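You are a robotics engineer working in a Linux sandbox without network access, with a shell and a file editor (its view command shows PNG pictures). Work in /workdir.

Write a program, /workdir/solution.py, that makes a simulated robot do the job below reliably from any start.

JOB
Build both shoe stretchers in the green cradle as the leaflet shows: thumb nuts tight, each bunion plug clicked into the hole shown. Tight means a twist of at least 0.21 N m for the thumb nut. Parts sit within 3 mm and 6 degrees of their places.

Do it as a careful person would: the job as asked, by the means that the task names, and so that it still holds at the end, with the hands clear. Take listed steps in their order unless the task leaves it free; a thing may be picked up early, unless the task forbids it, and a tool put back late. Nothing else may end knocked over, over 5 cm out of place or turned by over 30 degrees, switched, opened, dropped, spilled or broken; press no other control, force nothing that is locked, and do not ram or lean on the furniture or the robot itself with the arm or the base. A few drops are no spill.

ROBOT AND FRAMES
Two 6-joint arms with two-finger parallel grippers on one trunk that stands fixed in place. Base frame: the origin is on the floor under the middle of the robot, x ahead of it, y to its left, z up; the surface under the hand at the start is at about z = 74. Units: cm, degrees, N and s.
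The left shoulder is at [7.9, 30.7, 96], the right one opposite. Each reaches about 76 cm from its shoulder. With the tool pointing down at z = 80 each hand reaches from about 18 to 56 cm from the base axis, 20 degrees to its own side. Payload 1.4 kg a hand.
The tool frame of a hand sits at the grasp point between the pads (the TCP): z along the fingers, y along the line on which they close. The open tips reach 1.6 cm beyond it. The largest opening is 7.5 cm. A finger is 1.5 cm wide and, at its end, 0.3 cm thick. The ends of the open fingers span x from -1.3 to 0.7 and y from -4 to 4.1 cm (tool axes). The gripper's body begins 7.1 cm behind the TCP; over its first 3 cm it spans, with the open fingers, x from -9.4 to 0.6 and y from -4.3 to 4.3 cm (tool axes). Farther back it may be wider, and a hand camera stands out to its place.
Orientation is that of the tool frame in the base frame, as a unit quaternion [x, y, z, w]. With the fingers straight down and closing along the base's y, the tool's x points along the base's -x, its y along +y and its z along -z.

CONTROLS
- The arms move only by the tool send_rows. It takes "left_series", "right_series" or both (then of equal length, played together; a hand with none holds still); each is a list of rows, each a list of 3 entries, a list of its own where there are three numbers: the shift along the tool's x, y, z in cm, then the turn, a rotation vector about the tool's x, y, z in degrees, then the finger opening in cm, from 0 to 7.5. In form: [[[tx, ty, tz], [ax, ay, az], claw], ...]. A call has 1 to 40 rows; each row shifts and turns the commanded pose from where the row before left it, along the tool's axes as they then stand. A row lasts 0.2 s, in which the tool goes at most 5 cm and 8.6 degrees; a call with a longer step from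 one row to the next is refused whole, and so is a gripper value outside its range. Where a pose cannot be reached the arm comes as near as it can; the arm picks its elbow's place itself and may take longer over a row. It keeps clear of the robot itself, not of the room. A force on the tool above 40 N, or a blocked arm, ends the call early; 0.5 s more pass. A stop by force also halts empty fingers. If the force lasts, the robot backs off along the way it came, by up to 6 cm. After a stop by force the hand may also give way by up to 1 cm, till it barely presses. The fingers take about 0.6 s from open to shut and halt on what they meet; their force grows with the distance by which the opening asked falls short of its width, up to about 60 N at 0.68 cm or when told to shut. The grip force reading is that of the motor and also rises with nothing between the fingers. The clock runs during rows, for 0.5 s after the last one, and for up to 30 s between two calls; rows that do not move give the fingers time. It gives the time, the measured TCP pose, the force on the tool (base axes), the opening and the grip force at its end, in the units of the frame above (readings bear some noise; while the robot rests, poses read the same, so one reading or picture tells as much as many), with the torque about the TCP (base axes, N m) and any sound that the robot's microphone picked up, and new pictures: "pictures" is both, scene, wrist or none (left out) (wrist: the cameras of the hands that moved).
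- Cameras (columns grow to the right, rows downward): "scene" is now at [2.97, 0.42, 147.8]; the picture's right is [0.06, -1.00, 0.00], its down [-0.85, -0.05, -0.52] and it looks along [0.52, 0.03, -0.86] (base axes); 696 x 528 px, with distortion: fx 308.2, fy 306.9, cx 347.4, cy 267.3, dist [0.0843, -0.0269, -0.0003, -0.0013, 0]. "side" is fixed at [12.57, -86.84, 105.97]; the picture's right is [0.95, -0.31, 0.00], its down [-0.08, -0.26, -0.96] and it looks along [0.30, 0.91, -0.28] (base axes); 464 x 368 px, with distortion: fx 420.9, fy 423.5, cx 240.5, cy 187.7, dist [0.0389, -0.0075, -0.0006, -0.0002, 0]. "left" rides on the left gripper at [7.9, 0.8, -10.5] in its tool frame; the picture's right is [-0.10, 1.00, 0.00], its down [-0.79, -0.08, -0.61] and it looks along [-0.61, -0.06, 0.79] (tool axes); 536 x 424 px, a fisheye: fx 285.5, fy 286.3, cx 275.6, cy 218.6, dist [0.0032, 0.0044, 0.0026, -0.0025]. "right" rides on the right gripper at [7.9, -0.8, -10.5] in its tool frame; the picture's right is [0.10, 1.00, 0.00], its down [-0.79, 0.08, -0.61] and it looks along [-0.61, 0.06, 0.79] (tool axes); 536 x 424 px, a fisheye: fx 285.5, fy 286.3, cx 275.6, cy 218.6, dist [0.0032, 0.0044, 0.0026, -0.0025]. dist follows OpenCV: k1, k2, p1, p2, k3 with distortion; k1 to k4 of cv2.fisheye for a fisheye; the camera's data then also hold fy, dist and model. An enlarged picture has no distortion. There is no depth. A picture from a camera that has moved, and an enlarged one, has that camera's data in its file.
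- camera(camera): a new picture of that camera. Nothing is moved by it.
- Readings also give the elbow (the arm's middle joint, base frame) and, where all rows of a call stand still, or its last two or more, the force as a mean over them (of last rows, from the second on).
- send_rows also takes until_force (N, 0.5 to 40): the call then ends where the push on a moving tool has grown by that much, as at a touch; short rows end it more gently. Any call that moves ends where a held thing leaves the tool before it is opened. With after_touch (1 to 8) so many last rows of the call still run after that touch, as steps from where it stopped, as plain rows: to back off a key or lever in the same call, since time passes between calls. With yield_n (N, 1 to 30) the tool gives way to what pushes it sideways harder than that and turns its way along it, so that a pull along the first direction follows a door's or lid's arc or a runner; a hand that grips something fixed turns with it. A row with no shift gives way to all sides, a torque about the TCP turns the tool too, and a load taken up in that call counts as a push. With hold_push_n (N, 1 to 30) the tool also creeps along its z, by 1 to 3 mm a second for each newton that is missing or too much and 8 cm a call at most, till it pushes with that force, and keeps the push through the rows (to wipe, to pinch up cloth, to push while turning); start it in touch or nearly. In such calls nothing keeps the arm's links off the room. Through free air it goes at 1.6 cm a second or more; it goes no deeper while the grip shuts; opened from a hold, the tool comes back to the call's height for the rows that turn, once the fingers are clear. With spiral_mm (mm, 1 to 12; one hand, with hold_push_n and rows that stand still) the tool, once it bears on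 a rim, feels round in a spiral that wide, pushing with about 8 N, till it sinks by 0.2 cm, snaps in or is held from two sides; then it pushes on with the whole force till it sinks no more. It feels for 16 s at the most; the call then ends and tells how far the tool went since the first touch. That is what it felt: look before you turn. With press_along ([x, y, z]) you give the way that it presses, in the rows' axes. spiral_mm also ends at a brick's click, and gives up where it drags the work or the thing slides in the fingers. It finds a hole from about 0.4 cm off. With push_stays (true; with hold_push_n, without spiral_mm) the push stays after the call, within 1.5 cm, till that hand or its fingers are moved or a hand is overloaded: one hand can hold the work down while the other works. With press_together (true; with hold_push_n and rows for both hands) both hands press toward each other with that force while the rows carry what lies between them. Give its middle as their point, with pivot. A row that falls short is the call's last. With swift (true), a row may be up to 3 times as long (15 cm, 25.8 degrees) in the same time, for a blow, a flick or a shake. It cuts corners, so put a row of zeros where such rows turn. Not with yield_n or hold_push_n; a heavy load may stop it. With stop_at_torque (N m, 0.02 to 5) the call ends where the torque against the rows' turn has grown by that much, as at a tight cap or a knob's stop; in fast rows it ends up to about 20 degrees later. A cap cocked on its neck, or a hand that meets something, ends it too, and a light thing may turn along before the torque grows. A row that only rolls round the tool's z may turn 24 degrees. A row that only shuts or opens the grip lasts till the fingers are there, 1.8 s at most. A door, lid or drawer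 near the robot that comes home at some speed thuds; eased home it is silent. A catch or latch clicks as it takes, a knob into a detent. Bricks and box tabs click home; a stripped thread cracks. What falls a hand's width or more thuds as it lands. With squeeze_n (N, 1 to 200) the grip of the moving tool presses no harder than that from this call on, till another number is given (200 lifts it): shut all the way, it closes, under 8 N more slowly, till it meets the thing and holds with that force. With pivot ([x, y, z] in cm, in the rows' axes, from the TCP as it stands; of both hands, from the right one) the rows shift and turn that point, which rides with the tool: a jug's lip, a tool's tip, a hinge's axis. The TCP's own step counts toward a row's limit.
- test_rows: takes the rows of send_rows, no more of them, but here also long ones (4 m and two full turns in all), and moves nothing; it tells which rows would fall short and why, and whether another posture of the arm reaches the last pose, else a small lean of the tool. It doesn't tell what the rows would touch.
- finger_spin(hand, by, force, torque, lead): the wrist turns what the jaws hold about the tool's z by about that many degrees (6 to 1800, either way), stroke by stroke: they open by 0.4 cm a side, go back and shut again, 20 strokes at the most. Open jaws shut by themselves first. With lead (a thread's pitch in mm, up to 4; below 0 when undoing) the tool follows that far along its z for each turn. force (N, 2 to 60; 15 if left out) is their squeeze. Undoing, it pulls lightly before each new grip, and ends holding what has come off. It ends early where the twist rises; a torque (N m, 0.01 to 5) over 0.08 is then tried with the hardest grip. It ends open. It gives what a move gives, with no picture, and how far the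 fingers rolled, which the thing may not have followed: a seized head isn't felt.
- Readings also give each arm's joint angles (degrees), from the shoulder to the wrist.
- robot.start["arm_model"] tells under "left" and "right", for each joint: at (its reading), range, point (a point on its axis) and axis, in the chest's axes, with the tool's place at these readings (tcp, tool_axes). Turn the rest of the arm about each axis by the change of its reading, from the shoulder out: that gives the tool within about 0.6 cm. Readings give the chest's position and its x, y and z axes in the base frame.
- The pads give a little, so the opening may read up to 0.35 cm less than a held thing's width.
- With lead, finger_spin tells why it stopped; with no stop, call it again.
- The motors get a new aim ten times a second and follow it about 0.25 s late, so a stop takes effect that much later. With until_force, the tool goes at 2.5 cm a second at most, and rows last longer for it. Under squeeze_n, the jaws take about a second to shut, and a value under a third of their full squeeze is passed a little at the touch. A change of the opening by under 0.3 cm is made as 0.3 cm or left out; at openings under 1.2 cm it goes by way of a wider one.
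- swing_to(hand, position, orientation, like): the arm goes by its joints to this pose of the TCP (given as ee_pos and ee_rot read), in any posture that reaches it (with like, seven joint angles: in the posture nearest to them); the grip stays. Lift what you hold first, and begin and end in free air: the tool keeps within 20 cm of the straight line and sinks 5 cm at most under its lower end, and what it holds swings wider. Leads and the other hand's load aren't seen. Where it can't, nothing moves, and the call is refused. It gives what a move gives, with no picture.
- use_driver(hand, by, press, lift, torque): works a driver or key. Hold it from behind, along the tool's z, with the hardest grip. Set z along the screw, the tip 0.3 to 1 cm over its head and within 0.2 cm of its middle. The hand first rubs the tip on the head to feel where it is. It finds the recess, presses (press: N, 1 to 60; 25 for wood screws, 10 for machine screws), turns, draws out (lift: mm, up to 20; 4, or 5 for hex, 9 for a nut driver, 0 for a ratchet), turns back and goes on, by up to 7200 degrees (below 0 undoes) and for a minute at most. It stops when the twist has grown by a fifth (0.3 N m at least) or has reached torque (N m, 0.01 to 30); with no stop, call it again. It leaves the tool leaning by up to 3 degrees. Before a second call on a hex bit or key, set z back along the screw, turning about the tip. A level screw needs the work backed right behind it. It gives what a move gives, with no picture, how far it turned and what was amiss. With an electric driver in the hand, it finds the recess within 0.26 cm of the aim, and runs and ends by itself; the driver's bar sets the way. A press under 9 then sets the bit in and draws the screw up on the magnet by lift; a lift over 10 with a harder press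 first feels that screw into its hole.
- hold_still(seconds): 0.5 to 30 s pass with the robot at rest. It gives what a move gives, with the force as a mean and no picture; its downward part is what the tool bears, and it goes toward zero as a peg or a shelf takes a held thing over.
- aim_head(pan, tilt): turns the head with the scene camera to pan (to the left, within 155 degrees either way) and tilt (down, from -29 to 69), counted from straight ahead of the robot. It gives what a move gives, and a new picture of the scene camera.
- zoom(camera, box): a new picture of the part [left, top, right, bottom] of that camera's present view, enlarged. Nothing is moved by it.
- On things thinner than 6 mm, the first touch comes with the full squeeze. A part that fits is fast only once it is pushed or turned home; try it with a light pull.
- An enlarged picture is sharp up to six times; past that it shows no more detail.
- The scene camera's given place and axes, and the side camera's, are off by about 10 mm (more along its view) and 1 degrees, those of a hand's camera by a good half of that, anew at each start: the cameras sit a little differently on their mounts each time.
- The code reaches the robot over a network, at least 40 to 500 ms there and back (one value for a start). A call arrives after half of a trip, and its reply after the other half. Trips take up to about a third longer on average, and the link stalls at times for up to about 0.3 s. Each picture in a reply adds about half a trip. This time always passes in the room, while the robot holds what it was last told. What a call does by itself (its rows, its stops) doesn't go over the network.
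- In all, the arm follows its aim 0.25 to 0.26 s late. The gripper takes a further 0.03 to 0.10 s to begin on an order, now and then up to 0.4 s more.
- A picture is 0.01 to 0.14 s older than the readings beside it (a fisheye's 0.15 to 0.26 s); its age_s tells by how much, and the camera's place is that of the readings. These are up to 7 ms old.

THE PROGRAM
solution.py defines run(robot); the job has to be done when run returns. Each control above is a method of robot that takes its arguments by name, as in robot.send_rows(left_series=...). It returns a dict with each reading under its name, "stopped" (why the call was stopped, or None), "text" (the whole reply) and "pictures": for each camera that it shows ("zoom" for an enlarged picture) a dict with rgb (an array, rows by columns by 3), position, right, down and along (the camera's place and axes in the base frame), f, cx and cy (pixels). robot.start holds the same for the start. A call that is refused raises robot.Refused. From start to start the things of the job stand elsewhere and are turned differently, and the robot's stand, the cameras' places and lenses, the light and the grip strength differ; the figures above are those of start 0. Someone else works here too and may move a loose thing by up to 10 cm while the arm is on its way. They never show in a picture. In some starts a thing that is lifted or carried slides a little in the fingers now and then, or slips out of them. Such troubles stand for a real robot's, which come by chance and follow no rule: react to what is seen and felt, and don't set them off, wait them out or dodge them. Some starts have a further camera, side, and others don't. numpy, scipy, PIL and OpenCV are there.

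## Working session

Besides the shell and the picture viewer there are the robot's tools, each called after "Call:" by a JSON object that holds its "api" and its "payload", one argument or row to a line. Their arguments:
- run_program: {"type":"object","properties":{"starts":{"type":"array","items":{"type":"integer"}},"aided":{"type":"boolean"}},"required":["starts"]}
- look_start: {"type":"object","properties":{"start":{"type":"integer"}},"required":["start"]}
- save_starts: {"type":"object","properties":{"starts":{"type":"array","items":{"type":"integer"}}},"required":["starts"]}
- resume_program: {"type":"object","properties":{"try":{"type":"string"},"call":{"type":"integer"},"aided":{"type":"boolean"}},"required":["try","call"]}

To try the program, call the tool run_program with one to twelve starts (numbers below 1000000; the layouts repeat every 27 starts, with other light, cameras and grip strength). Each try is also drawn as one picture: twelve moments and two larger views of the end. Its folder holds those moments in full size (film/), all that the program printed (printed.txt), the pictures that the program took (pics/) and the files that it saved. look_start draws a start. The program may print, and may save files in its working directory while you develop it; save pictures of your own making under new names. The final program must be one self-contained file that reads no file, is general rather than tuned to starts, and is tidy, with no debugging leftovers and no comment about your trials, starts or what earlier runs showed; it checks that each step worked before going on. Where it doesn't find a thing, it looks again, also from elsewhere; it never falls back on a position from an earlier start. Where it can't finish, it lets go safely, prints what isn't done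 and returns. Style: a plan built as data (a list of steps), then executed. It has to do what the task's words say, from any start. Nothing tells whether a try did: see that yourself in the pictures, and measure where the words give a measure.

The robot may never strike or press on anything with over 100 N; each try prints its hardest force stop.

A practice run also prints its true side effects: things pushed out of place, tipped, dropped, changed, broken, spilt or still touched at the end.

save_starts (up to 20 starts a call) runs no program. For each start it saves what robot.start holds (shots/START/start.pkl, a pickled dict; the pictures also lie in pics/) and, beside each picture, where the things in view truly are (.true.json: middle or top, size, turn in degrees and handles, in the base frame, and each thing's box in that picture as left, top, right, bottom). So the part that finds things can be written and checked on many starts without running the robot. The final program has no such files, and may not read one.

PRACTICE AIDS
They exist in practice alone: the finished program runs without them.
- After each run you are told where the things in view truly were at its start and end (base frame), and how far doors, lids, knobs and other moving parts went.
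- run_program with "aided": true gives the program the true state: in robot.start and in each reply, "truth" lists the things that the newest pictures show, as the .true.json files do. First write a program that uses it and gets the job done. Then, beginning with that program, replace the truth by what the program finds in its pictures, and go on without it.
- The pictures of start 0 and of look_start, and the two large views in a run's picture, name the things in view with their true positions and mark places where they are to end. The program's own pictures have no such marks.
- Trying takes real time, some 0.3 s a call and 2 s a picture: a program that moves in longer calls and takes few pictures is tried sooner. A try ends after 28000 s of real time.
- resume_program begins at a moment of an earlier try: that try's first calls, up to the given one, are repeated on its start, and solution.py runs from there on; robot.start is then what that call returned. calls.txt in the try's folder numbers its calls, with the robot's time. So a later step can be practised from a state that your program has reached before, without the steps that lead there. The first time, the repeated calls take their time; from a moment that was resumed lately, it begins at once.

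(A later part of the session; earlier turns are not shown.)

```bash
cd /workdir && cat p/40_arm.py p/50_kinds.py
```

```text
# ---------------------------------------------------------------------------------- arms

JOINTS = [0, 1, 3, 4, 5, 6]
PLAY = np.array([0.22, 0.09, 0.07, 0.06, 0.09, 0.09]) * DEG      # half the backlash of each joint
FRICTION = np.array([0.27, 0.65, 0.55, 0.45, 0.4, 0.4]) * DEG    # how far each joint trails its aim
SCATTER = np.array([0.1, 0.3, 0.3, 0.17, 0.13, 0.12]) * DEG      # how far off it ends a small move
STIFFNESS = np.array([8000, 8000, 8000, 1000, 1000, 1000])       # N cm for each radian
# Spreads of the errors of an arm: its foot, joint zeros, sag, joint scales, backlash, the links,
# the camera's mount, and what is left over near one posture, at the joints and at the tool.
FLAWS = np.r_[[1.] * 3, [1. * DEG] * 3, [1.7 * DEG] * 6, [0.5 * DEG] * 6, [0.6 * DEG] * 6, [0.05 * DEG] * 6,
              [0.15 * DEG] * 15, [0.5] * 3, [0.5 * DEG] * 3, [0.07 * DEG] * 6, [0.05] * 3, [0.12 * DEG] * 3]


class Chain:
    """The geometry of one arm, as its motors count it."""

    def __init__(self, model, chest):
        self.q0, self.limits = np.array(model['at'])[JOINTS] * DEG, np.array(model['range'])[JOINTS] * DEG
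        self.points = apply(chest, np.array(model['point'])[JOINTS])
        self.axes = unit(np.array(model['axis'])[JOINTS]) @ chest[:3, :3].T
        u, _, v = np.linalg.svd(np.array(model['tool_axes']).T)
        self.T0 = chest @ pose(u @ v, model['tcp'])
        foot, shoulder, elbow, wrist, across, roll = self.points
        crossing = roll + self.axes[5] * ((across - roll) @ self.axes[5])
        self.crossing = apply(inverse(self.T0), crossing)
        self.shoulder = np.hypot(*(shoulder - foot)[:2]), shoulder[2]
        self.links = np.linalg.norm(elbow - shoulder), np.linalg.norm(wrist - elbow)
        self.wrist = np.linalg.norm(crossing - wrist)
        self.zero, self.signs = np.zeros(6), np.ones(6)
        self.signs = np.sign(self.solve(self.forward(self.q0 + 0.01)[0]) - self.solve(self.T0))
        self.zero = self.q0 - self.solve(self.T0)

    def forward(self, q):
        """The tool's pose, its Jacobian and the frames of the links, each with its origin on its joint."""
        T, links = np.eye(4), []
        for R, point in zip(turn(self.axes * (q - self.q0)[:, None]), self.points):
            T = T @ pose(R, point - R @ point)
            links.append(pose(T[:3, :3], apply(T, point)))
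        links, T = np.array(links), T @ self.T0
        axes = (links[:, :3, :3] @ self.axes[..., None])[..., 0]
        return T, np.vstack([np.cross(axes, T[:3, 3] - links[:, :3, 3]).T, axes.T]), links

    def solve(self, T):
        """Joint angles for any array of poses; the elbow comes out straight where they are too far."""
        x, a = T[..., :3, 0], T[..., :3, 2]
        W = T[..., :3, :3] @ self.crossing + T[..., :3, 3]
        dx, dy = W[..., 0] - self.points[0, 0], W[..., 1] - self.points[0, 1]
        bearing = np.arctan2(dy, dx)
        c, s = np.cos(bearing), np.sin(bearing)
        pitch = np.arctan2(a[..., 0] * c + a[..., 1] * s, -a[..., 2])
        cp, sp = np.cos(pitch), np.sin(pitch)
        ahead = np.stack([c * cp, s * cp, sp], -1)
        roll = np.arctan2((x * np.cross(a, ahead)).sum(-1), -(x * ahead).sum(-1))
        r = np.hypot(dx, dy) - self.shoulder[0] - self.wrist * sp
        h = W[..., 2] - self.shoulder[1] + self.wrist * cp
        upper, lower = self.links
        bend = np.arccos(np.clip((r * r + h * h - upper ** 2 - lower ** 2) / (2 * upper * lower), -1, 1))
        rise = np.arctan2(h, r) + np.arctan2(lower * np.sin(bend), upper + lower * np.cos(bend))
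        side = np.arcsin(np.clip(a[..., 1] * c - a[..., 0] * s, -1, 1))
        return np.stack([-bearing, -rise, bend, rise - bend - pitch, side, roll], -1) * self.signs + self.zero

    def slack(self, q):
        """How well, in degrees, the joints keep from their ends and the elbow from being straight."""
        ends = np.minimum(q - self.limits[:, 0], self.limits[:, 1] - q).min(-1) / DEG
        return np.min([2 * ends + 24, 8 * ends - 14, (q[..., 2] - self.zero[2]) / DEG], 0)


class Arm:
    """One arm. It learns from pictures where its tool truly is, and leads its joints against their friction."""

    def __init__(self, robot, name):
        self.robot, self.name, self.side, self.to_bench = robot, name, 1 if name == 'left' else -1, np.eye(4)
        self.chain = self.geometry()
        self.flaws, self.cov = np.zeros(len(FLAWS)), np.diag(FLAWS ** 2)
        self.q, self.play = self.chain.q0, np.zeros(6)
        self.bias, self.friction = np.zeros(6), FRICTION.copy()
        self.aim = self.commanded = self.held = None
        self.claw, self.snaps = robot.start[name + '_gripper_width'], 0
        self.read(robot.start)
        self.camera = inverse(self.read_pose) @ View(robot.start['pictures'][name]).T
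        self.mount, self.mount_cov, self.seeming = np.eye(4), doubt(0.45, 0.45, 0.5, 0.5), np.eye(4)

    def geometry(self):
        start = self.robot.start
        chest = pose(np.array(start['chest axes']).T, start['chest position'])
        return Chain(start['arm_model'][self.name], self.to_bench @ chest)

    def refer_to(self, to_bench):
        self.to_bench, self.aim = to_bench, None
        self.chain = self.geometry()

    def read(self, reply, path=()):
        """Takes over the readings of a reply; the path tells from which side each joint came."""
        self.reply, self.width = reply, reply[self.name + '_gripper_width']
        R = Rotation.from_quat(reply[self.name + '_ee_rot']).as_matrix()
        self.read_pose = self.to_bench @ pose(R, reply[self.name + '_ee_pos'])
        q = np.array(reply[self.name + '_joint angles'])[JOINTS] * DEG
        T, J, _ = self.chain.forward(q)
        weights = np.r_[[0.04 * DEG / 0.015] * 3, [1.] * 3] ** 2
        q = q + np.linalg.solve(J.T @ (J * weights[:, None]) + np.eye(6), J.T @ (weights * between(T, self.read_pose)))
        steps = np.diff([self.q, *path, q], axis=0)
        if len(path):
            steps = np.vstack([steps[:-2], steps[-2:].sum(0)]) if len(path) == 1 else steps[:-1]
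        for step in steps:
            self.play = np.clip(self.play - step / PLAY, -1, 1)
        moved = np.linalg.norm(q - self.q)
        keep = np.r_[np.ones(len(FLAWS) - 12), [np.exp(-moved / (3 * DEG))] * 6, [np.exp(-moved / (25 * DEG))] * 6]
        self.flaws = self.flaws * keep
        self.cov = self.cov * np.outer(keep, keep) + np.diag((1 - keep ** 2) * FLAWS ** 2)
        self.q = q

    def model(self, q, play):
        """The true pose of the tool at these motor angles, its Jacobian, and how the flaws bear on it."""
        T, J, links = self.chain.forward(q)
        T = T @ self.mount
        lever = np.cross(T[:3, 3] - 10 * T[:3, 2] - links[:, :3, 3], -Z) / 30
        tilts = [carry(L[:3, 3], T[:3, 3])[:, 3:] @ L[:3, :3] for L in links[:5]]
        effect = np.hstack([carry(links[0, :3, 3], T[:3, 3]), J, J * (lever * J[3:].T).sum(1), J * (q - self.chain.q0),
                            J * play, *tilts, np.kron(np.eye(2), T[:3, :3]), J, np.eye(6)])
        return nudge(T, effect @ self.flaws + J @ (PLAY * play)), J, effect

    def tool(self):
        return self.model(self.q, self.play)[0]

    def tool_cov(self):
        effect = self.model(self.q, self.play)[2]
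        return effect @ self.cov @ effect.T

    def learn(self, T, cov):
        """Takes in that the tool was seen at T, within cov."""
        expected, _, effect = self.model(self.q, self.play)
        prior = effect @ self.cov @ effect.T
        gain = self.cov @ effect.T @ np.linalg.inv(prior)
        self.cov = self.cov - gain @ (prior - cov) @ gain.T
        for _ in range(3):
            self.flaws = self.flaws + gain @ between(self.tool(), T)

    def rough_joints(self, tools):
        """Nearly the joint angles for an array of true tool poses."""
        foot = shift(*self.chain.points[0])
        return self.chain.solve(foot @ inverse(nudge(foot, self.flaws[:6])) @ tools) - self.flaws[6:12]

    def joints(self, T, play=np.zeros(6)):
        """The motor angles that bring the tool truly to T."""
        q = self.rough_joints(T)
        for _ in range(10):
            if self.chain.slack(q) < -20:
                break
            now, J, _ = self.model(q, play)
            step = np.linalg.solve(J, between(now, T))
            q = q + step * min(1, 0.2 / (np.abs(step).max() + 1e-9))
            if np.abs(step).max() < 1e-4 and self.chain.slack(q) > 0:
                return q
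        raise Trouble(f'the {self.name} arm does not reach that far')

    def reset(self):
        """Sets the commanded pose afresh to where the arm stands, which takes any push off it."""
        self.aim = self.q + self.bias
        self.commanded = self.chain.forward(self.aim)[0]
        T = inverse(self.to_bench) @ self.commanded
        self.read(self.robot.swing_to(hand=self.name, position=T[:3, 3].tolist(), like=np.insert(self.aim / DEG, 2, 0).tolist(),
                                      orientation=Rotation.from_matrix(T[:3, :3]).as_quat().tolist()))

    def send(self, aims, claw=None, path=(), **options):
        """Commands these motor angles, one for each row. Returns why the call was stopped, if it was."""
        self.claw = self.claw if claw is None else float(np.clip(claw, 0, 7.5))
        rows = []
        for aim in aims:
            first, goal = self.aim, self.chain.forward(aim)[0]
            step = between(self.commanded, goal)
            parts = int(max(np.linalg.norm(step[:3]) / 4.5, np.linalg.norm(step[3:]) / (8 * DEG))) + 1
            for k in range(1, parts + 1):
                after = goal if k == parts else self.chain.forward(first + (aim - first) * k / parts)[0]
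                row = inverse(self.commanded) @ after
                slide, twist = np.round([row[:3, 3], rotvec(row[:3, :3]) / DEG], 2)     # as finely as the robot takes them
                rows.append([slide.tolist(), twist.tolist(), self.claw])
                self.commanded = self.commanded @ pose(turn(twist * DEG), slide)
            self.aim = aim
        self.aim = None
        for k in range(0, len(rows), 40):
            reply = self.robot.send_rows(**{self.name + '_series': rows[k:k + 40]}, **options)
            self.snaps += 'snap' in reply['text']
            if reply['stopped']:
                self.read(reply)
                return reply['stopped']
        self.aim = aims[-1]
        self.read(reply, path)

    def follow(self, path, claw=None, free=True):
        """Takes the links through these joint angles, each motor leading by its friction and backlash.

        From a move through free air the arm also learns how much lead it needs.
        """
        if self.aim is None:
            self.reset()
        before, last, aims = self.q, self.q + PLAY * self.play, []
        way, aim = np.zeros(6), self.aim
        for q in path:
            moving = np.abs(q - last) > 0.04 * DEG
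            way, last = np.where(moving, np.sign(q - last), way), np.where(moving, q, last)
            aim = np.where(way != 0, q + self.bias + way * (self.friction + PLAY), aim)
            aims.append(aim)
        stopped = self.send([*aims, aim], claw, path)
        if stopped:
            raise Trouble(f'the {self.name} arm stopped: {stopped}')
        if free and np.abs(self.aim - self.q - self.bias).max() > 2.4 * DEG:
            self.aim = None
        if not free or self.aim is None:
            return
        surprise = np.clip(self.aim - self.q - self.bias - way * self.friction, -DEG, DEG) * np.abs(way)
        stuck = (self.q - before) * way < 0.03 * DEG if len(path) == 1 else np.zeros(6, bool)
        surprise = np.where(stuck, way * np.maximum(surprise * way, 0.2 * DEG), surprise)
        self.bias = np.clip(self.bias + 0.35 * surprise, -2.5 * DEG, 2.5 * DEG)
        self.friction = np.clip(self.friction + 0.25 * surprise * way, 0.5 * FRICTION, 2 * FRICTION)

    def line(self, A, B, step=1.5):
        """Joint angles along the straight way from one tool pose to another."""
        twist = between(A, B)
        count = int(max(np.linalg.norm(twist[:3]) / step, np.linalg.norm(twist[3:]) / (6 * DEG))) + 1
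        return [self.joints(nudge(A, twist * k / count)) for k in range(1, count + 1)]

    def move(self, T, claw=None, step=1.5, free=True):
        self.follow(self.line(self.tool(), T, step), claw, free)

    def settle(self, T, seats, height):
        """Holds the hand so far over T that sinking brings the seats, points in the tool frame, exactly there.

        Each joint that moves adds its own scatter, so only those are moved that are worth it. The joints
        of the wrist stick on small steps, so they take a run-up, from the side that lifts the seats.
        """
        subsets = [np.flatnonzero([k >> j & 1 for j in range(6)]) for k in range(1, 64)]
        for tried in range(10):
            now, J, _ = self.model(self.q, self.play)
            maps = [carry(now[:3, 3], seat)[:3] for seat in apply(now, seats)]
            rise = np.mean(maps, 0)[2]
            landed = np.eye(6) - np.outer(J[:, 1], rise) / (rise @ J[:, 1])
            W = np.vstack([*[m[:2] @ landed / (0.055 * len(maps) ** 0.5) for m in maps],
                           landed[3:] / ([[1.6], [1.6], [1 + 5 * T[2, 2] ** 2]] * np.array(DEG)), rise / 0.4])
            miss, A = W @ between(now, T), W @ J
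            miss[-1] += height / 0.4
            if miss @ miss < 1.2 + 0.15 * tried:
                return
            noise, options = (A ** 2).sum(0) * SCATTER ** 2, []
            for some in subsets:
                step = np.zeros(6)
                step[some] = np.linalg.solve(A[:, some].T @ A[:, some] + np.eye(len(some)) / (4 * DEG) ** 2, A[:, some].T @ miss)
                step[np.abs(step) < 0.045 * DEG] = 0
                if step.any():
                    options.append((((miss - A @ step) ** 2).sum() + 0.6 * noise[step != 0].sum(), step))
            if options:
                step = min(options, key=lambda option: option[0])[1]
                goal = self.q + PLAY * self.play + step
                run_up = np.where((step != 0) & (np.arange(6) > 2), np.sign(rise @ J) * 2.2 * DEG, 0)
                self.follow([goal + run_up] * 2 * int(run_up.any()) + [goal])

    def sink(self, depth, point):
        """Lowers a point of the tool frame by turning the shoulder alone, so that no other joint adds its scatter."""
        now, J, _ = self.model(self.q, self.play)
        rate = carry(now[:3, 3], apply(now, point))[2] @ J[:, 1]
        steps = np.linspace(0, -depth / rate, int(depth / 0.2) + 2)[1:]
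        self.follow([self.q + PLAY * self.play + step * np.eye(6)[1] for step in steps], free=False)

    def push(self, force, point):
        """Bears straight down for a moment at a point of the tool frame.

        Each motor leads by just the torque that this takes, so that the hand neither slides nor turns.
        """
        if self.aim is None:
            self.reset()
        now, J, _ = self.model(self.q, self.play)
        lead = -force * carry(now[:3, 3], apply(now, point))[2] @ J / STIFFNESS
        return self.send([self.aim + share * lead for share in (0.15, 0.3, 0.5, 0.7, 0.85, 1, 1, 1, 0.7, 0.4, 0.15, 0, 0)])

    def bear(self, force):
        """Bears down by the robot's own force control, which pushes harder than the motors' lead but less straight."""
        if self.aim is None:
            self.reset()
        self.send([self.aim] * 15, hold_push_n=force, press_along=(-self.tool()[2, :3]).tolist())
        self.aim = None

    def grip(self, claw, squeeze=None, wait=1):
        """Opens or shuts the fingers while the arm stays where it is."""
        if self.aim is None:
            self.reset()
        self.send([self.aim] * wait, claw, **({'squeeze_n': squeeze} if squeeze else {}))

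    def picture(self, box=None):
        """A view from the hand's camera, posed by the arm's model."""
        if box:
            return self.pose_view(View(self.robot.zoom(camera=self.name, box=box)['pictures']['zoom'], scale=0.5))
        return self.pose_view(View(self.robot.camera(camera=self.name)['pictures'][self.name]))

    def fingers(self, tool):
        return [Body(shape, tool @ shift(0, side * self.width / 2, 0)) for side, shape in FINGERS.items()]

    def pose_view(self, view):
        tool = self.tool()
        view.T = tool @ inverse(self.mount) @ self.camera
        view.hand = [*self.fingers(tool @ self.seeming), Body(PALM, tool @ self.seeming)]
        for body in view.hand:
            body.grow = 0.12
        return view

    def find_mount(self, view):
        """Works out how the camera sits on the hand from where the fingers are in a view just taken."""
        view.T, view.hand = inverse(self.mount) @ self.camera, []
        eye = Body(None, view.T, self.mount_cov)
        align([view], self.fingers(np.eye(4)), eye=eye)
        self.mount, self.mount_cov = self.camera @ inverse(eye.T), eye.cov + doubt(0.03, 0.03, 0.05, 0.05)
        self.pose_view(view)

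    def lengthen(self, by):
        """Takes in that the fingers reach so much farther than they seem to, along the camera's line of sight."""
        sight = FINGERTIPS - (inverse(self.mount) @ self.camera)[:3, 3]
        step = pose(p=sight * by / sight[2] + 0.1 * X)
        self.mount, self.seeming = self.mount @ step, inverse(step)

# ---------------------------------------------------------------------------------- the parts and the hand

def hand_points():
    """Points on the left hand: place in the tool frame, side of the finger that carries it (or 0), and coarseness."""
    rings, rows = np.array(FINGER_RINGS), []
    for z in (1.58, 1.45, 1., 0.5, 0., -0.5, -1.05, -1.8, -2.7, -3.6, -4.2, -4.8, -5.8):
        x0, x1, y0, y1 = [np.interp(-z, -rings[:, 0], rings[:, k]) for k in range(1, 5)]
        x0, x1, coarse = x0 - 0.17, x1 + 0.15, int(z < -1.1)
        xs = np.linspace(x0, x1, int((x1 - x0) / (0.5 + 0.7 * coarse)) + 2)
        rows += [(x, side * y, z, side, coarse) for side in (1, -1) for x, y in [(x0, y0), (x1, y0), *zip(xs, [y1] * len(xs))]]
    rim = [(x, y) for x in np.linspace(-9, 0.5, 7) for y in np.linspace(-4.4, 4.4, 7) if x in (-9, 0.5) or abs(y) > 4]
    rows += [(x, y, z, 0, 2) for x, y in rim for z in (-6.6, -8.8)]
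    rows += [(-4.4 + 3 * np.cos(a), 3 * np.sin(a), z, 0, 2) for a in np.arange(8) * np.pi / 4 for z in (-11, -14, -17, -20)]
    rows += [(x, 0.08 * x, -11.7, 0, 2) for x in np.arange(0, 8, 1.)]
    rows += [(x, y, z, 0, 2) for x, z in ((7.2, -11.3), (8.85, -10.), (10.2, -11.75), (8.5, -13.)) for y in (-0.2, 0.9, 2.)]
    rows = np.array(rows)
    return rows[:, :3], rows[:, 3:4] * Y / 2, rows[:, 4].astype(int)


def hand(opening, side=1):
    """The points of the left or the right hand in its tool frame, for any array of openings."""
    mirror = np.stack(np.broadcast_arrays(1, side, 1), -1)[..., None, :]
    return (HAND + HAND_SPREAD * np.asarray(opening)[..., None, None]) * mirror


HAND, HAND_SPREAD, HAND_GRAIN = hand_points()
PADS = [((0., 0, 0.7), 0.), ((0.15, 0, 1.15), 0.4), ((0.3, 0, 1.3), 0.9), ((0.5, 0, 1.42), 2.5)]     # points to grip with, and their cost
Grip = namedtuple('Grip', 'tool middle width opening cost')


class Kind:
    """One sort of part: its shape and colour, and how it can lie, be held and be put in.

    rests: the part's directions that can point up, the usual one first; stages: those to put it down on.
    holds: middle of the grip, closing axis, width, finger clearance and cost. The fingers may come from
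    any side around the closing axis. seats: the points that must meet their counterparts; gap: how high
    over its place the part stays if they miss; slide: how high over it the hand may leave it to slide home.
    A round part is the same all round its z axis.
    """

    def __init__(self, name, shape, colour, rests, stages, holds, squeeze, seats, gap, anchor=None, round=False, slide=0.):
        self.name, self.shape, self.colour, self.squeeze, self.round = name, shape, colour, squeeze, round
        self.seats, self.gap, self.slide = np.array(seats, float), gap, slide
        self.rests, self.stages = [[upright(unit(np.array(up, float))) for up in ups] for ups in (rests, stages)]
        self.anchor = shape.middle if anchor is None else np.array(anchor)
        self.hull = shape.points[np.unique(np.round(shape.points / 0.8), axis=0, return_index=True)[1]]
        self.grips = []
        for middle, axis, width, room, cost in holds:
            y = np.array(axis, float)
            start = unit(np.cross(np.cross(y, -Z), y)) if abs(y[2]) < 0.9 else X
            for sign in (1,) if round and abs(y[2]) < 0.9 else (1, -1):
                for z in turn(np.arange(0, 360, 5)[:, None] * DEG * y) @ start:
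                    for pad, shallow in PADS[:2 + 2 * round]:
                        tool = pose(np.c_[np.cross(sign * y, z), sign * y, z], middle) @ pose(p=-np.array(pad))
                        if shape.distance(apply(tool, hand(width)[HAND_GRAIN == 2])).min() > 0.4:
                            self.grips.append(Grip(tool, np.array(middle), width, min(width + 2 * room, 7.5), cost + shallow))
        self.tools = np.array([g.tool for g in self.grips])

    def height(self, R):
        """How high the part's origin is over flat ground when it is turned by R."""
        return -(self.shape.corners @ R[2]).min()

    def alike(self, T, step=15):
        """All poses that cannot be told from T; a round part's first one has its y axis level."""
        if not self.round:
            return T[None]
        level = T @ pose(turn(np.arctan2(T[2, 1], T[2, 0]) * Z))
        return level @ pose(spins(step))

    def nearest(self, T, U):
        """Of the poses that cannot be told from T, the one that is turned most like U."""
        M = T[:3, :3].T @ U[:3, :3]
        return T @ pose(turn(np.arctan2(M[1, 0] - M[0, 1], M[0, 0] + M[1, 1]) * Z)) if self.round else T


def tilts(*degrees):
    return [(np.sin(a * DEG), 0, np.cos(a * DEG)) for a in degrees]


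def toe_kind(side, wood):
    holds = [((x, -0.015 * side, 1.5), Y, 3.57, 0.45, cost) for x, cost in ((-0.4, 0.), (1.2, 0.5))]
    holds.append(((-4.6, -0.15 * side, 2.5), Y, 3.32, 0.5, 2.))
    holds.append(((0.2, -0.4 * side, 1.34), Z, 2.68, 0.7, 2.))
    return Kind(f"{'left' if side > 0 else 'right'} {wood} toe half", toe_shape(side, wood), wood,
                [Z, Y, -Y, (-0.1, 0, -1)], [Z, side * Y], holds, 40,
                [(TOE_HOLES[i][0], -HOLE_LINE * side, 0) for i in (1, 3)], 3.2, slide=0.6)


def heel_kind(wood):
    holds = [((0.8, 0, 1.4), Y, 5.39, 0.8, 0.), ((0.05, 0, 1.4), X, 6.3, 0.6, 1.), ((0.9, 0, 1.4), Z, 2.8, 0.7, 2.)]
    return Kind(f'{wood} heel block', heel_shape(wood), wood, [Z, -Z, Y, -Y, -X], [Z, Y, -Y, -X], holds, 40,
                [(0, 0, 0), (2.1, 0, 0)], 4.2)


def plug_kind(name, r, colour, rests):
    holds = [((0, 0, 0.5), Y, 2 * r, 0.55, 0.), ((0, 0, 0.8), Y, 2 * r, 0.55, 0.2), ((0, 0, 0.3), Z, 2.2, 0.6, 3.),
             ((0, 0, -0.55), Y, 0.52, r + 0.1, 9.)]
    return Kind(name, plug_shape(r, colour), colour, rests, tilts(90, 120), holds, 25, [(0, 0, -0.8)], 0.8, (0, 0, 0.62), True, 0.15)


SPINDLE = Kind('spindle', spindle_shape(), 'black', [Z, (0, 1, 0.3), (0, -1, 0.3), (0.14, 0, -1)], [Z],
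               [((x, 0, 1.4), Y, 0.66, 1., cost) for x, cost in ((-1., 0.), (-3., 1.5), (1., 1.5))], 60,
               [(-8.45, 0, 0), (8., 0, 0)], 0.55, (-14, 0, 1.4))
TOES = {(wood, side): toe_kind(side, wood) for wood in ('beech', 'cedar') for side in (1, -1)}
HEELS = {wood: heel_kind(wood) for wood in ('beech', 'cedar')}
NUT = Kind('thumb nut', nut_shape(), 'brass', tilts(0, 41, 90, 180), [Z, X],
           [((0, 0, 0.2), Y, 2.78, 0.6, 0.), ((0, 0, 0), Z, 1.8, 0.6, 2.)], 30, [(0, 0, -0.9)], 1.4, (0, 0, 0.27), True, 0.5)
SMALL_PLUG = plug_kind('small bunion plug', 0.8, 'blue', tilts(90, 0, 52, 152, 180))
LARGE_PLUG = plug_kind('large bunion plug', 1.15, 'black', tilts(0, 39, 90, 160, 180))
```

```bash
cd /workdir && cat p/60_scene.py
```

```text
# ---------------------------------------------------------------------------------- the scene

TABLE_TOP = 74.                                         # in the robot's base frame
WORK_AREA = (-22.5, 34., -58., 48.)                     # where loose parts can lie
NEIGHBOURS = [((9.5, 60, -90, -50), 1.5), ((8, 60, -90, -75), 14.)]     # the things of the job next door
PLATFORM = ((-20, 16.8, -42, 42), 90.5)                 # under the shoulders, in the robot's base frame
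GOOD_MATCH = 0.42
RESTING = doubt(0.03, 0, 0, 0.3)


class Part(Body):
    """A part that has been seen. It is loose, or held, or seated at its place in the job."""

    def __init__(self, kind, T, cov):
        super().__init__(kind.shape, T, cov)
        self.kind, self.seated, self.barred = kind, False, []
        self.grip = self.grasp = self.in_hand = self.origin = None

    @property
    def middle(self):
        return apply(self.T, self.shape.middle)

    def take_up(self, tool, grip):
        """Notes how the part comes to sit in the hand, whose pads centre and square it as they shut."""
        T = self.kind.nearest(inverse(tool) @ self.T, inverse(grip.tool))
        R = turn(np.cross(T[:3, :3] @ grip.tool[:3, 1], Y)) @ T[:3, :3]
        self.grip, self.origin = grip, tool @ T
        self.grasp = self.in_hand = pose(R, apply(T, grip.middle) * (1, 0, 1) - R @ grip.middle)

    def play(self, tool, slide, twist):
        """The covariance of the held part's pose, if it can slide and twist so much between the pads."""
        A = carry(apply(self.T, self.grip.middle), self.T[:3, 3]) @ np.kron(np.eye(2), tool[:3, :3])
        return A @ np.diag(np.r_[slide, 0.05, slide, twist * DEG * np.array([0.6, 1, 0.6])] ** 2) @ A.T


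def rectangle(x0, x1, y0, y1, z):
    return np.array([(x0, y0, z), (x1, y0, z), (x1, y1, z), (x0, y1, z)], float)


class Relief:
    """The height of whatever stands at each place, in several maps that are grown by a margin."""
    MARGINS = (0., 0.12, 0.27, 0.45, 0.7, 1., 1.4)
    ORIGIN, SCALE = np.array([-62., -95.]), 10

    def __init__(self, pieces):
        self.maps = np.full((len(self.MARGINS), 1250, 1750), TABLE, np.float32)
        for piece in sorted(pieces, key=lambda piece: piece[:, 2].max()):
            rim = cv2.convexHull(np.round(self.cell(piece)[:, ::-1] * 8).astype(np.int32))
            for margin, layer in zip(self.MARGINS, self.maps):
                cv2.fillConvexPoly(layer, rim, float(piece[:, 2].max()), shift=3)
                if margin:
                    cv2.polylines(layer, [rim], True, float(piece[:, 2].max()), int(round(2 * margin * self.SCALE)), shift=3)

    def cell(self, points):
        return (points[..., :2] - self.ORIGIN) * self.SCALE

    def height(self, points, layer=0):
        cell = np.clip(self.cell(points) + 0.5, 0, np.array(self.maps.shape[1:]) - 1).astype(int)
        return self.maps[layer, cell[..., 0], cell[..., 1]]

    def crowding(self, tools, opening, side):
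        """A cost for how close a hand comes to things at each of these poses; infinite where it touches."""
        points = hand(opening, side).astype(np.float32) @ np.swapaxes(tools[:, :3, :3], 1, 2).astype(np.float32)
        points += tools[:, None, :3, 3]
        layer, above = np.array([3, 4, 6])[HAND_GRAIN], np.array([0.08, 0.3, 0.5])[HAND_GRAIN]
        cost, near = np.zeros(len(tools)), np.arange(len(tools))
        for less, price in enumerate((0.7, 3.2, 9, np.inf)):
            close = (points[..., 2] < self.height(points, layer - less) + above * (2.2 - 0.6 * less)).any(1)
            points, near = points[close], near[close]
            cost[near] = price
        return cost


def pieces_of(body):
    return [apply(body.T, piece) for piece in body.shape.pieces]


def board_tones(view):
    """The picture's tones, less those of the bare board in it."""
    if not hasattr(view, 'tones'):
        spots = np.array([(x, side * y, 0.) for x in range(-16, 17, 2) for y in range(14, 38, 2) for side in (1, -1)])
        spots = spots[view.inside(view.project(spots))]
        spots = spots[view.clear(spots, [])]
        view.tones = tones(view.rgb)
        view.tones -= np.median(sample(view.tones, view.project(spots)[None])[0], 0) if len(spots) > 8 else (0.15, 0.32, 5.)
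    return view.tones


def coloured(view, colour):
    """Where in the picture a thing of this colour may be."""
    red, yellow, light = np.moveaxis(board_tones(view), 2, 0)
    if colour == 'beech':
        edges = np.hypot(cv2.Sobel(light, -1, 1, 0), cv2.Sobel(light, -1, 0, 1)) > 0.3
        wood = (np.abs(red - 0.04) < 0.13) & (np.abs(yellow) < 0.22)
        size = max(3, int(3 * view.focal[0] / view.T[2, 3]))
        return cv2.blur((edges & wood).astype(np.float32), (size, size)) * cv2.blur(wood.astype(np.float32), (5, 5)) > 0.02
    return {'blue': (red < -0.4) & (yellow < -0.55), 'black': (light < -0.7) & (yellow < -0.12) & (np.abs(red + 0.14) < 0.2),
            'brass': (yellow > 0.25) & (red < 0.3), 'cedar': (red > 0.24) & (yellow < 0.4), 'paper': light > -0.3}[colour]


def edge_maps(view, materials, size):
    """For each material and each of twelve directions: how well an edge within size pixels suits."""
    F = board_tones(view)
    dx, dy = cv2.Sobel(F, -1, 1, 0) * 0.4, cv2.Sobel(F, -1, 0, 1) * 0.4
    maps = []
    for material in materials:
        weights = np.array(CONTRAST[material], np.float32)
        gx, gy = -dx @ weights[:3], -dy @ weights[:3]
        for a in np.arange(12) * np.pi / 6:
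            c, s = np.float32(np.cos(a)), np.float32(np.sin(a))
            suit = c * gx + s * gy - 0.7 * np.abs(c * gy - s * gx)
            suit += weights[3] * (np.abs(c * dx[..., 2] + s * dy[..., 2]) - 0.7 * np.abs(c * dy[..., 2] - s * dx[..., 2]))
            maps.append(cv2.blur(cv2.dilate(np.clip(suit - 0.05, 0, 0.5), np.ones((size, size))), (size, size)))
    return np.reshape(maps, (len(materials), 12, *F.shape[:2]))


def likely_poses(view, shape, anchor, rotations, seeds, spacing, count):
    """Of all these rotations with the anchor at any of the seeds, the few whose outline suits the picture best."""
    materials = sorted({*shape.material, 'crease'})
    size = int(1.5 * spacing * view.focal[0] / np.linalg.norm(seeds.mean(0) - view.T[:3, 3])) | 1
    maps, found = edge_maps(view, materials, size), []
    tiles = np.unique(np.floor(seeds[:, :2] / 14), axis=0, return_inverse=True)[1].ravel()
    for tile in range(tiles.max() + 1):
        here = seeds[tiles == tile]
        middle = here[np.argmin(np.linalg.norm(here - here.mean(0), axis=1))]
        for R in rotations:
            line = view.outline(Body(shape, pose(R, middle - R @ anchor)))
            if len(line.points) < 8:
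                continue
            points, _, normals, kinds = [column[::len(line.points) // 90 + 1] for column in line]
            pixels = view.project(points - middle + here[:, None])
            inside = view.inside(pixels)
            u, v = np.moveaxis(np.where(inside[..., None], pixels + 0.5, 0).astype(int), 2, 0)
            way = np.round(np.arctan2(normals[:, 1], normals[:, 0]) * 6 / np.pi).astype(int) % 12
            scores = (maps[np.searchsorted(materials, kinds), way, v, u] * inside).mean(1)
            found += [(scores[k], pose(R, here[k] - R @ anchor)) for k in np.argsort(-scores)[:4]]
    chosen = []
    for _, T in sorted(found, key=lambda item: -item[0]):
        gaps = [(np.linalg.norm(apply(T, anchor) - apply(U, anchor)), np.linalg.norm(T[:3, :3] - U[:3, :3])) for U in chosen]
        near = [turned for gap, turned in gaps if gap < 1.6]
        if len(near) < 3 and all(turned > 0.8 for turned in near):
            chosen.append(T)
            if len(chosen) == count:
                break
    return chosen


def silhouette_test(view, middle):
    """Learns the colours of a round part and its surroundings. Gives a test of how much of it a body covers."""
    patch = np.stack(np.meshgrid(*[np.linspace(-2.3, 2.3, 47)] * 2), -1)
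    centre, scale = view.project(middle), view.focal[0] / np.linalg.norm(middle - view.T[:3, 3])
    F, r = tones(sample(view.rgb, centre + patch * scale)) * (1, 1, 0.45), np.linalg.norm(patch, axis=-1)
    own, other = [np.sort(np.linalg.norm(F[:, :, None] - F[where][::3], axis=-1), -1)[..., :4].mean(-1)
                  for where in (r < 0.55, r > 2.)]
    likeness = np.clip(2 * (other - own) / (other + own + 0.02), -1, 1)

    def cover(body):
        mask = np.zeros((188, 188), np.uint8)
        for piece in pieces_of(body):
            corners = (view.project(piece) - centre) / scale * 40 + 93.5
            cv2.fillConvexPoly(mask, cv2.convexHull(np.round(corners * 8).astype(np.int32)), 255, shift=3)
        return (cv2.resize(mask, (47, 47), interpolation=cv2.INTER_AREA) * likeness).sum() / 25500
    return cover


class Scene:
    """What is known of the bench and of the parts on it."""

    def __init__(self, to_bench):
        self.bench, self.leaflet, self.parts = Body(BENCH, np.eye(4)), None, []
        self.ground = Relief(pieces_of(self.bench))
        self.fixed = pieces_of(self.bench) + [rectangle(*box, top) for box, top in NEIGHBOURS]
        self.fixed.append(apply(to_bench, rectangle(*PLATFORM[0], PLATFORM[1])))

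    def bodies(self):
        return [self.bench, *self.parts]

    def relief(self, without=None):
        sheet = [apply(self.leaflet.T, rectangle(x, x + 1, -21.2, 21.2, 0.4)) for x in range(30)] if self.leaflet else []
        return Relief(self.fixed + sheet + [piece for part in self.parts if part is not without for piece in pieces_of(part)])

    def find_leaflet(self, view):
        seeds = np.array([(x, y, TABLE) for x in np.arange(18, 34, 1.) for y in np.arange(-22, 22, 1.)])
        rotations = turn(np.arange(-16, 17, 2)[:, None] * DEG * Z) @ turn(-63.5 * DEG * Y)
        sheets = [Body(LEAFLET, T, doubt(0.6, 0.1, 0.7, 2)) for T in likely_poses(view, LEAFLET, np.zeros(3), rotations, seeds, 1., 4)]
        for sheet in sheets:
            align([view], [sheet])
        self.leaflet = max(sheets, key=lambda sheet: sheet.match)

    def others(self, part):
        return [body for body in self.bodies() if body is not part]

    def lay(self, part, views):
        """Sets a part flat on the ground if the pictures bear that out, which makes its pose surer."""
        kind, R = part.kind, part.T[:3, :3]
        if kind.round:
            return self.orient(part, views)
        up = max((rest[2] for rest in kind.rests), key=lambda up: up @ R[2])
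        flat = upright(R @ up) @ R
        floor = self.ground.height(part.middle)
        trial = Part(kind, pose(flat, part.middle - flat @ kind.shape.middle), doubt(0.1, 0.01, 0.2, 4))
        trial.T[2, 3] = floor + kind.height(flat)
        corners = apply(trial.T, kind.hull)
        if (R @ up)[2] > np.cos(25 * DEG) and (corners[:, 2] - self.ground.height(corners)).min() > -0.3:
            align(views, [trial], self.others(part))
            if trial.match > part.match - 0.025:
                part.T, part.cov, part.match = trial.T, trial.cov, trial.match

    def orient(self, part, views):
        """Works out which way a round part points, trying how it can rest on the ground or lean on something.

        Returns by how much the answer beats the best one that differs from it.
        """
        kind, middle, others = part.kind, apply(part.T, part.kind.anchor), self.others(part)
        ring = middle + rectangle(-0.7, 0.7, -0.7, 0.7, 0.2)
        views = [view for view in views if view.inside(view.project(ring)).all() and view.clear(ring, others[1:]).all()]
        views = sorted(views, key=lambda view: -np.linalg.norm(middle - view.T[:3, 3]) / view.focal[0])[-4:]
        tests, ranked = [silhouette_test(view, middle) for view in views], []

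        def gap(T):
            corners = apply(T, kind.shape.corners)
            return (corners[:, 2] - self.ground.height(corners)).min()

        def fit(trial):
            scores = []
            for view, cover in zip(views, tests):
                trial.cov = trial.cov + doubt(0.13, 0, 0, 0)
                align([view], [trial], others)
                scores.append((trial.match, cover(trial)))
            trial.match, covered = np.mean(scores, 0)
            return trial.match + 0.4 * covered - np.clip(0.6 * abs(gap(trial.T)) - 0.1, 0, 0.25)

        leaning = [upright(np.array(up)) for up in tilts(20, 55, 90, 125, 160)]
        for k, rest in enumerate(kind.rests + leaning if views else []):
            resting, trials = k < len(kind.rests), []
            for R in spins(360 if abs(rest[2, 2]) > 0.999 else 30) @ rest:
                T = pose(R, middle - R @ kind.anchor)
                if not resting:
                    trials.append(Part(kind, T, doubt(0.2, 0.2, 12, 12)))
                elif abs(gap(T)) < 0.6:
                    trials.append(Part(kind, shift(0, 0, -gap(T)) @ T, doubt(0.2, 0.02, 1, 15)))
            trials.sort(key=lambda trial: -sum(cover(trial) for cover in tests))
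            ranked += [(fit(trial) + 0.1 * resting + 0.04 * (k == 0), trial) for trial in trials[:12 if resting else 2]]
        if not ranked:
            return 0
        score, best = max(ranked, key=lambda item: item[0])
        part.T, part.cov, part.match, part.shown = best.T, best.cov, best.match, best.shown
        return score - max([other for other, trial in ranked if trial.T[:3, 2] @ best.T[:3, 2] < 0.9], default=0)

    def candidates(self, kind, view, views, unusual):
        """Parts of this kind that show in the view and are not known yet, each fitted to all the views."""
        mask, spacing = coloured(view, kind.colour), 0.35 if kind.round else 0.7
        x0, x1, y0, y1 = WORK_AREA
        grid = np.stack(np.meshgrid(np.arange(x0, x1, spacing), np.arange(y0, y1, spacing), 0.), -1).reshape(-1, 3)
        rests = kind.rests if kind.round else kind.rests[1:] if unusual else kind.rests[:1]
        hiders = [Body(b.shape, b.T, grow=0.25) for b in self.parts + [self.leaflet] if b]
        anchor_height = np.mean([kind.height(R) + R[2] @ kind.anchor for R in rests])
        seeds = grid + (self.ground.height(grid) + anchor_height)[:, None] * Z
        pixels = view.project(seeds)
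        inside = view.inside(pixels)
        seeds, (u, v) = seeds[inside], np.round(pixels[inside]).astype(int).T
        seeds = seeds[cv2.erode(mask.astype(np.uint8), np.ones((3, 3)))[v, u] > 0]
        seeds = seeds[view.clear(seeds, hiders)]
        if len(seeds) < 3:
            return []
        yaws = spins(30 if kind.round else 5 if kind is SPINDLE else 10)
        rotations = [yaw @ R for R in rests for yaw in (yaws[:1] if kind.round and abs(R[2, 2]) > 0.99 else yaws)]
        found = []
        for T in likely_poses(view, kind.shape, kind.anchor, rotations, seeds, spacing, 12 if kind.round else 6):
            part = Part(kind, T, doubt(0.3, 0.3, 14, 14) if kind.round else doubt(0.5, 0.25, 3, 4))
            prior = part.cov
            align([view], [part], self.bodies())
            if part.match > 0.7 * GOOD_MATCH:
                part.cov = prior
                align(views, [part], self.bodies())
                found.append(part)
        return [part for part in found if part.match > (GOOD_MATCH if kind is SPINDLE else 0.55) and part.shown > 15 * kind.shape.radius ** 0.7]

    def forget(self, views):
        """Strikes out the loose parts that are no longer where they were, and returns them."""
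        gone = []
        for part in [part for part in self.parts if not part.seated]:
            trial = Part(part.kind, part.T, doubt(0.15, 0.1, 1, 1))
            align(views, [trial], self.others(part))
            if trial.shown > 15 * part.shape.radius ** 0.7 and trial.match < 0.8 * GOOD_MATCH:
                gone.append(part)
        self.parts = [part for part in self.parts if part not in gone]
        return gone

    def find(self, wanted, views, unusual=False, fresh=None):
        """Adds parts that the fresh views show, till there are as many of each kind as wanted says."""
        def lacks(kind):
            return sum(part.kind is kind for part in self.parts) < wanted[kind]

        for view in fresh or views:
            for colour in ('cedar', 'blue', 'brass', 'black', 'beech'):
                found = [part for kind in wanted if kind.colour == colour and lacks(kind) and not (unusual and kind.round)
                         for part in self.candidates(kind, view, views, unusual)]
                for part in sorted(found, key=lambda part: -part.match - 0.02 * part.shape.radius):
                    points = apply(part.T, part.kind.hull)
                    if lacks(part.kind) and all((other.shape.distance(apply(inverse(other.T), points)) < 0).mean() < 0.08
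                                                for other in self.parts):
                        self.lay(part, views)
                        self.parts.append(part)
        return [kind for kind in wanted if lacks(kind)]
```

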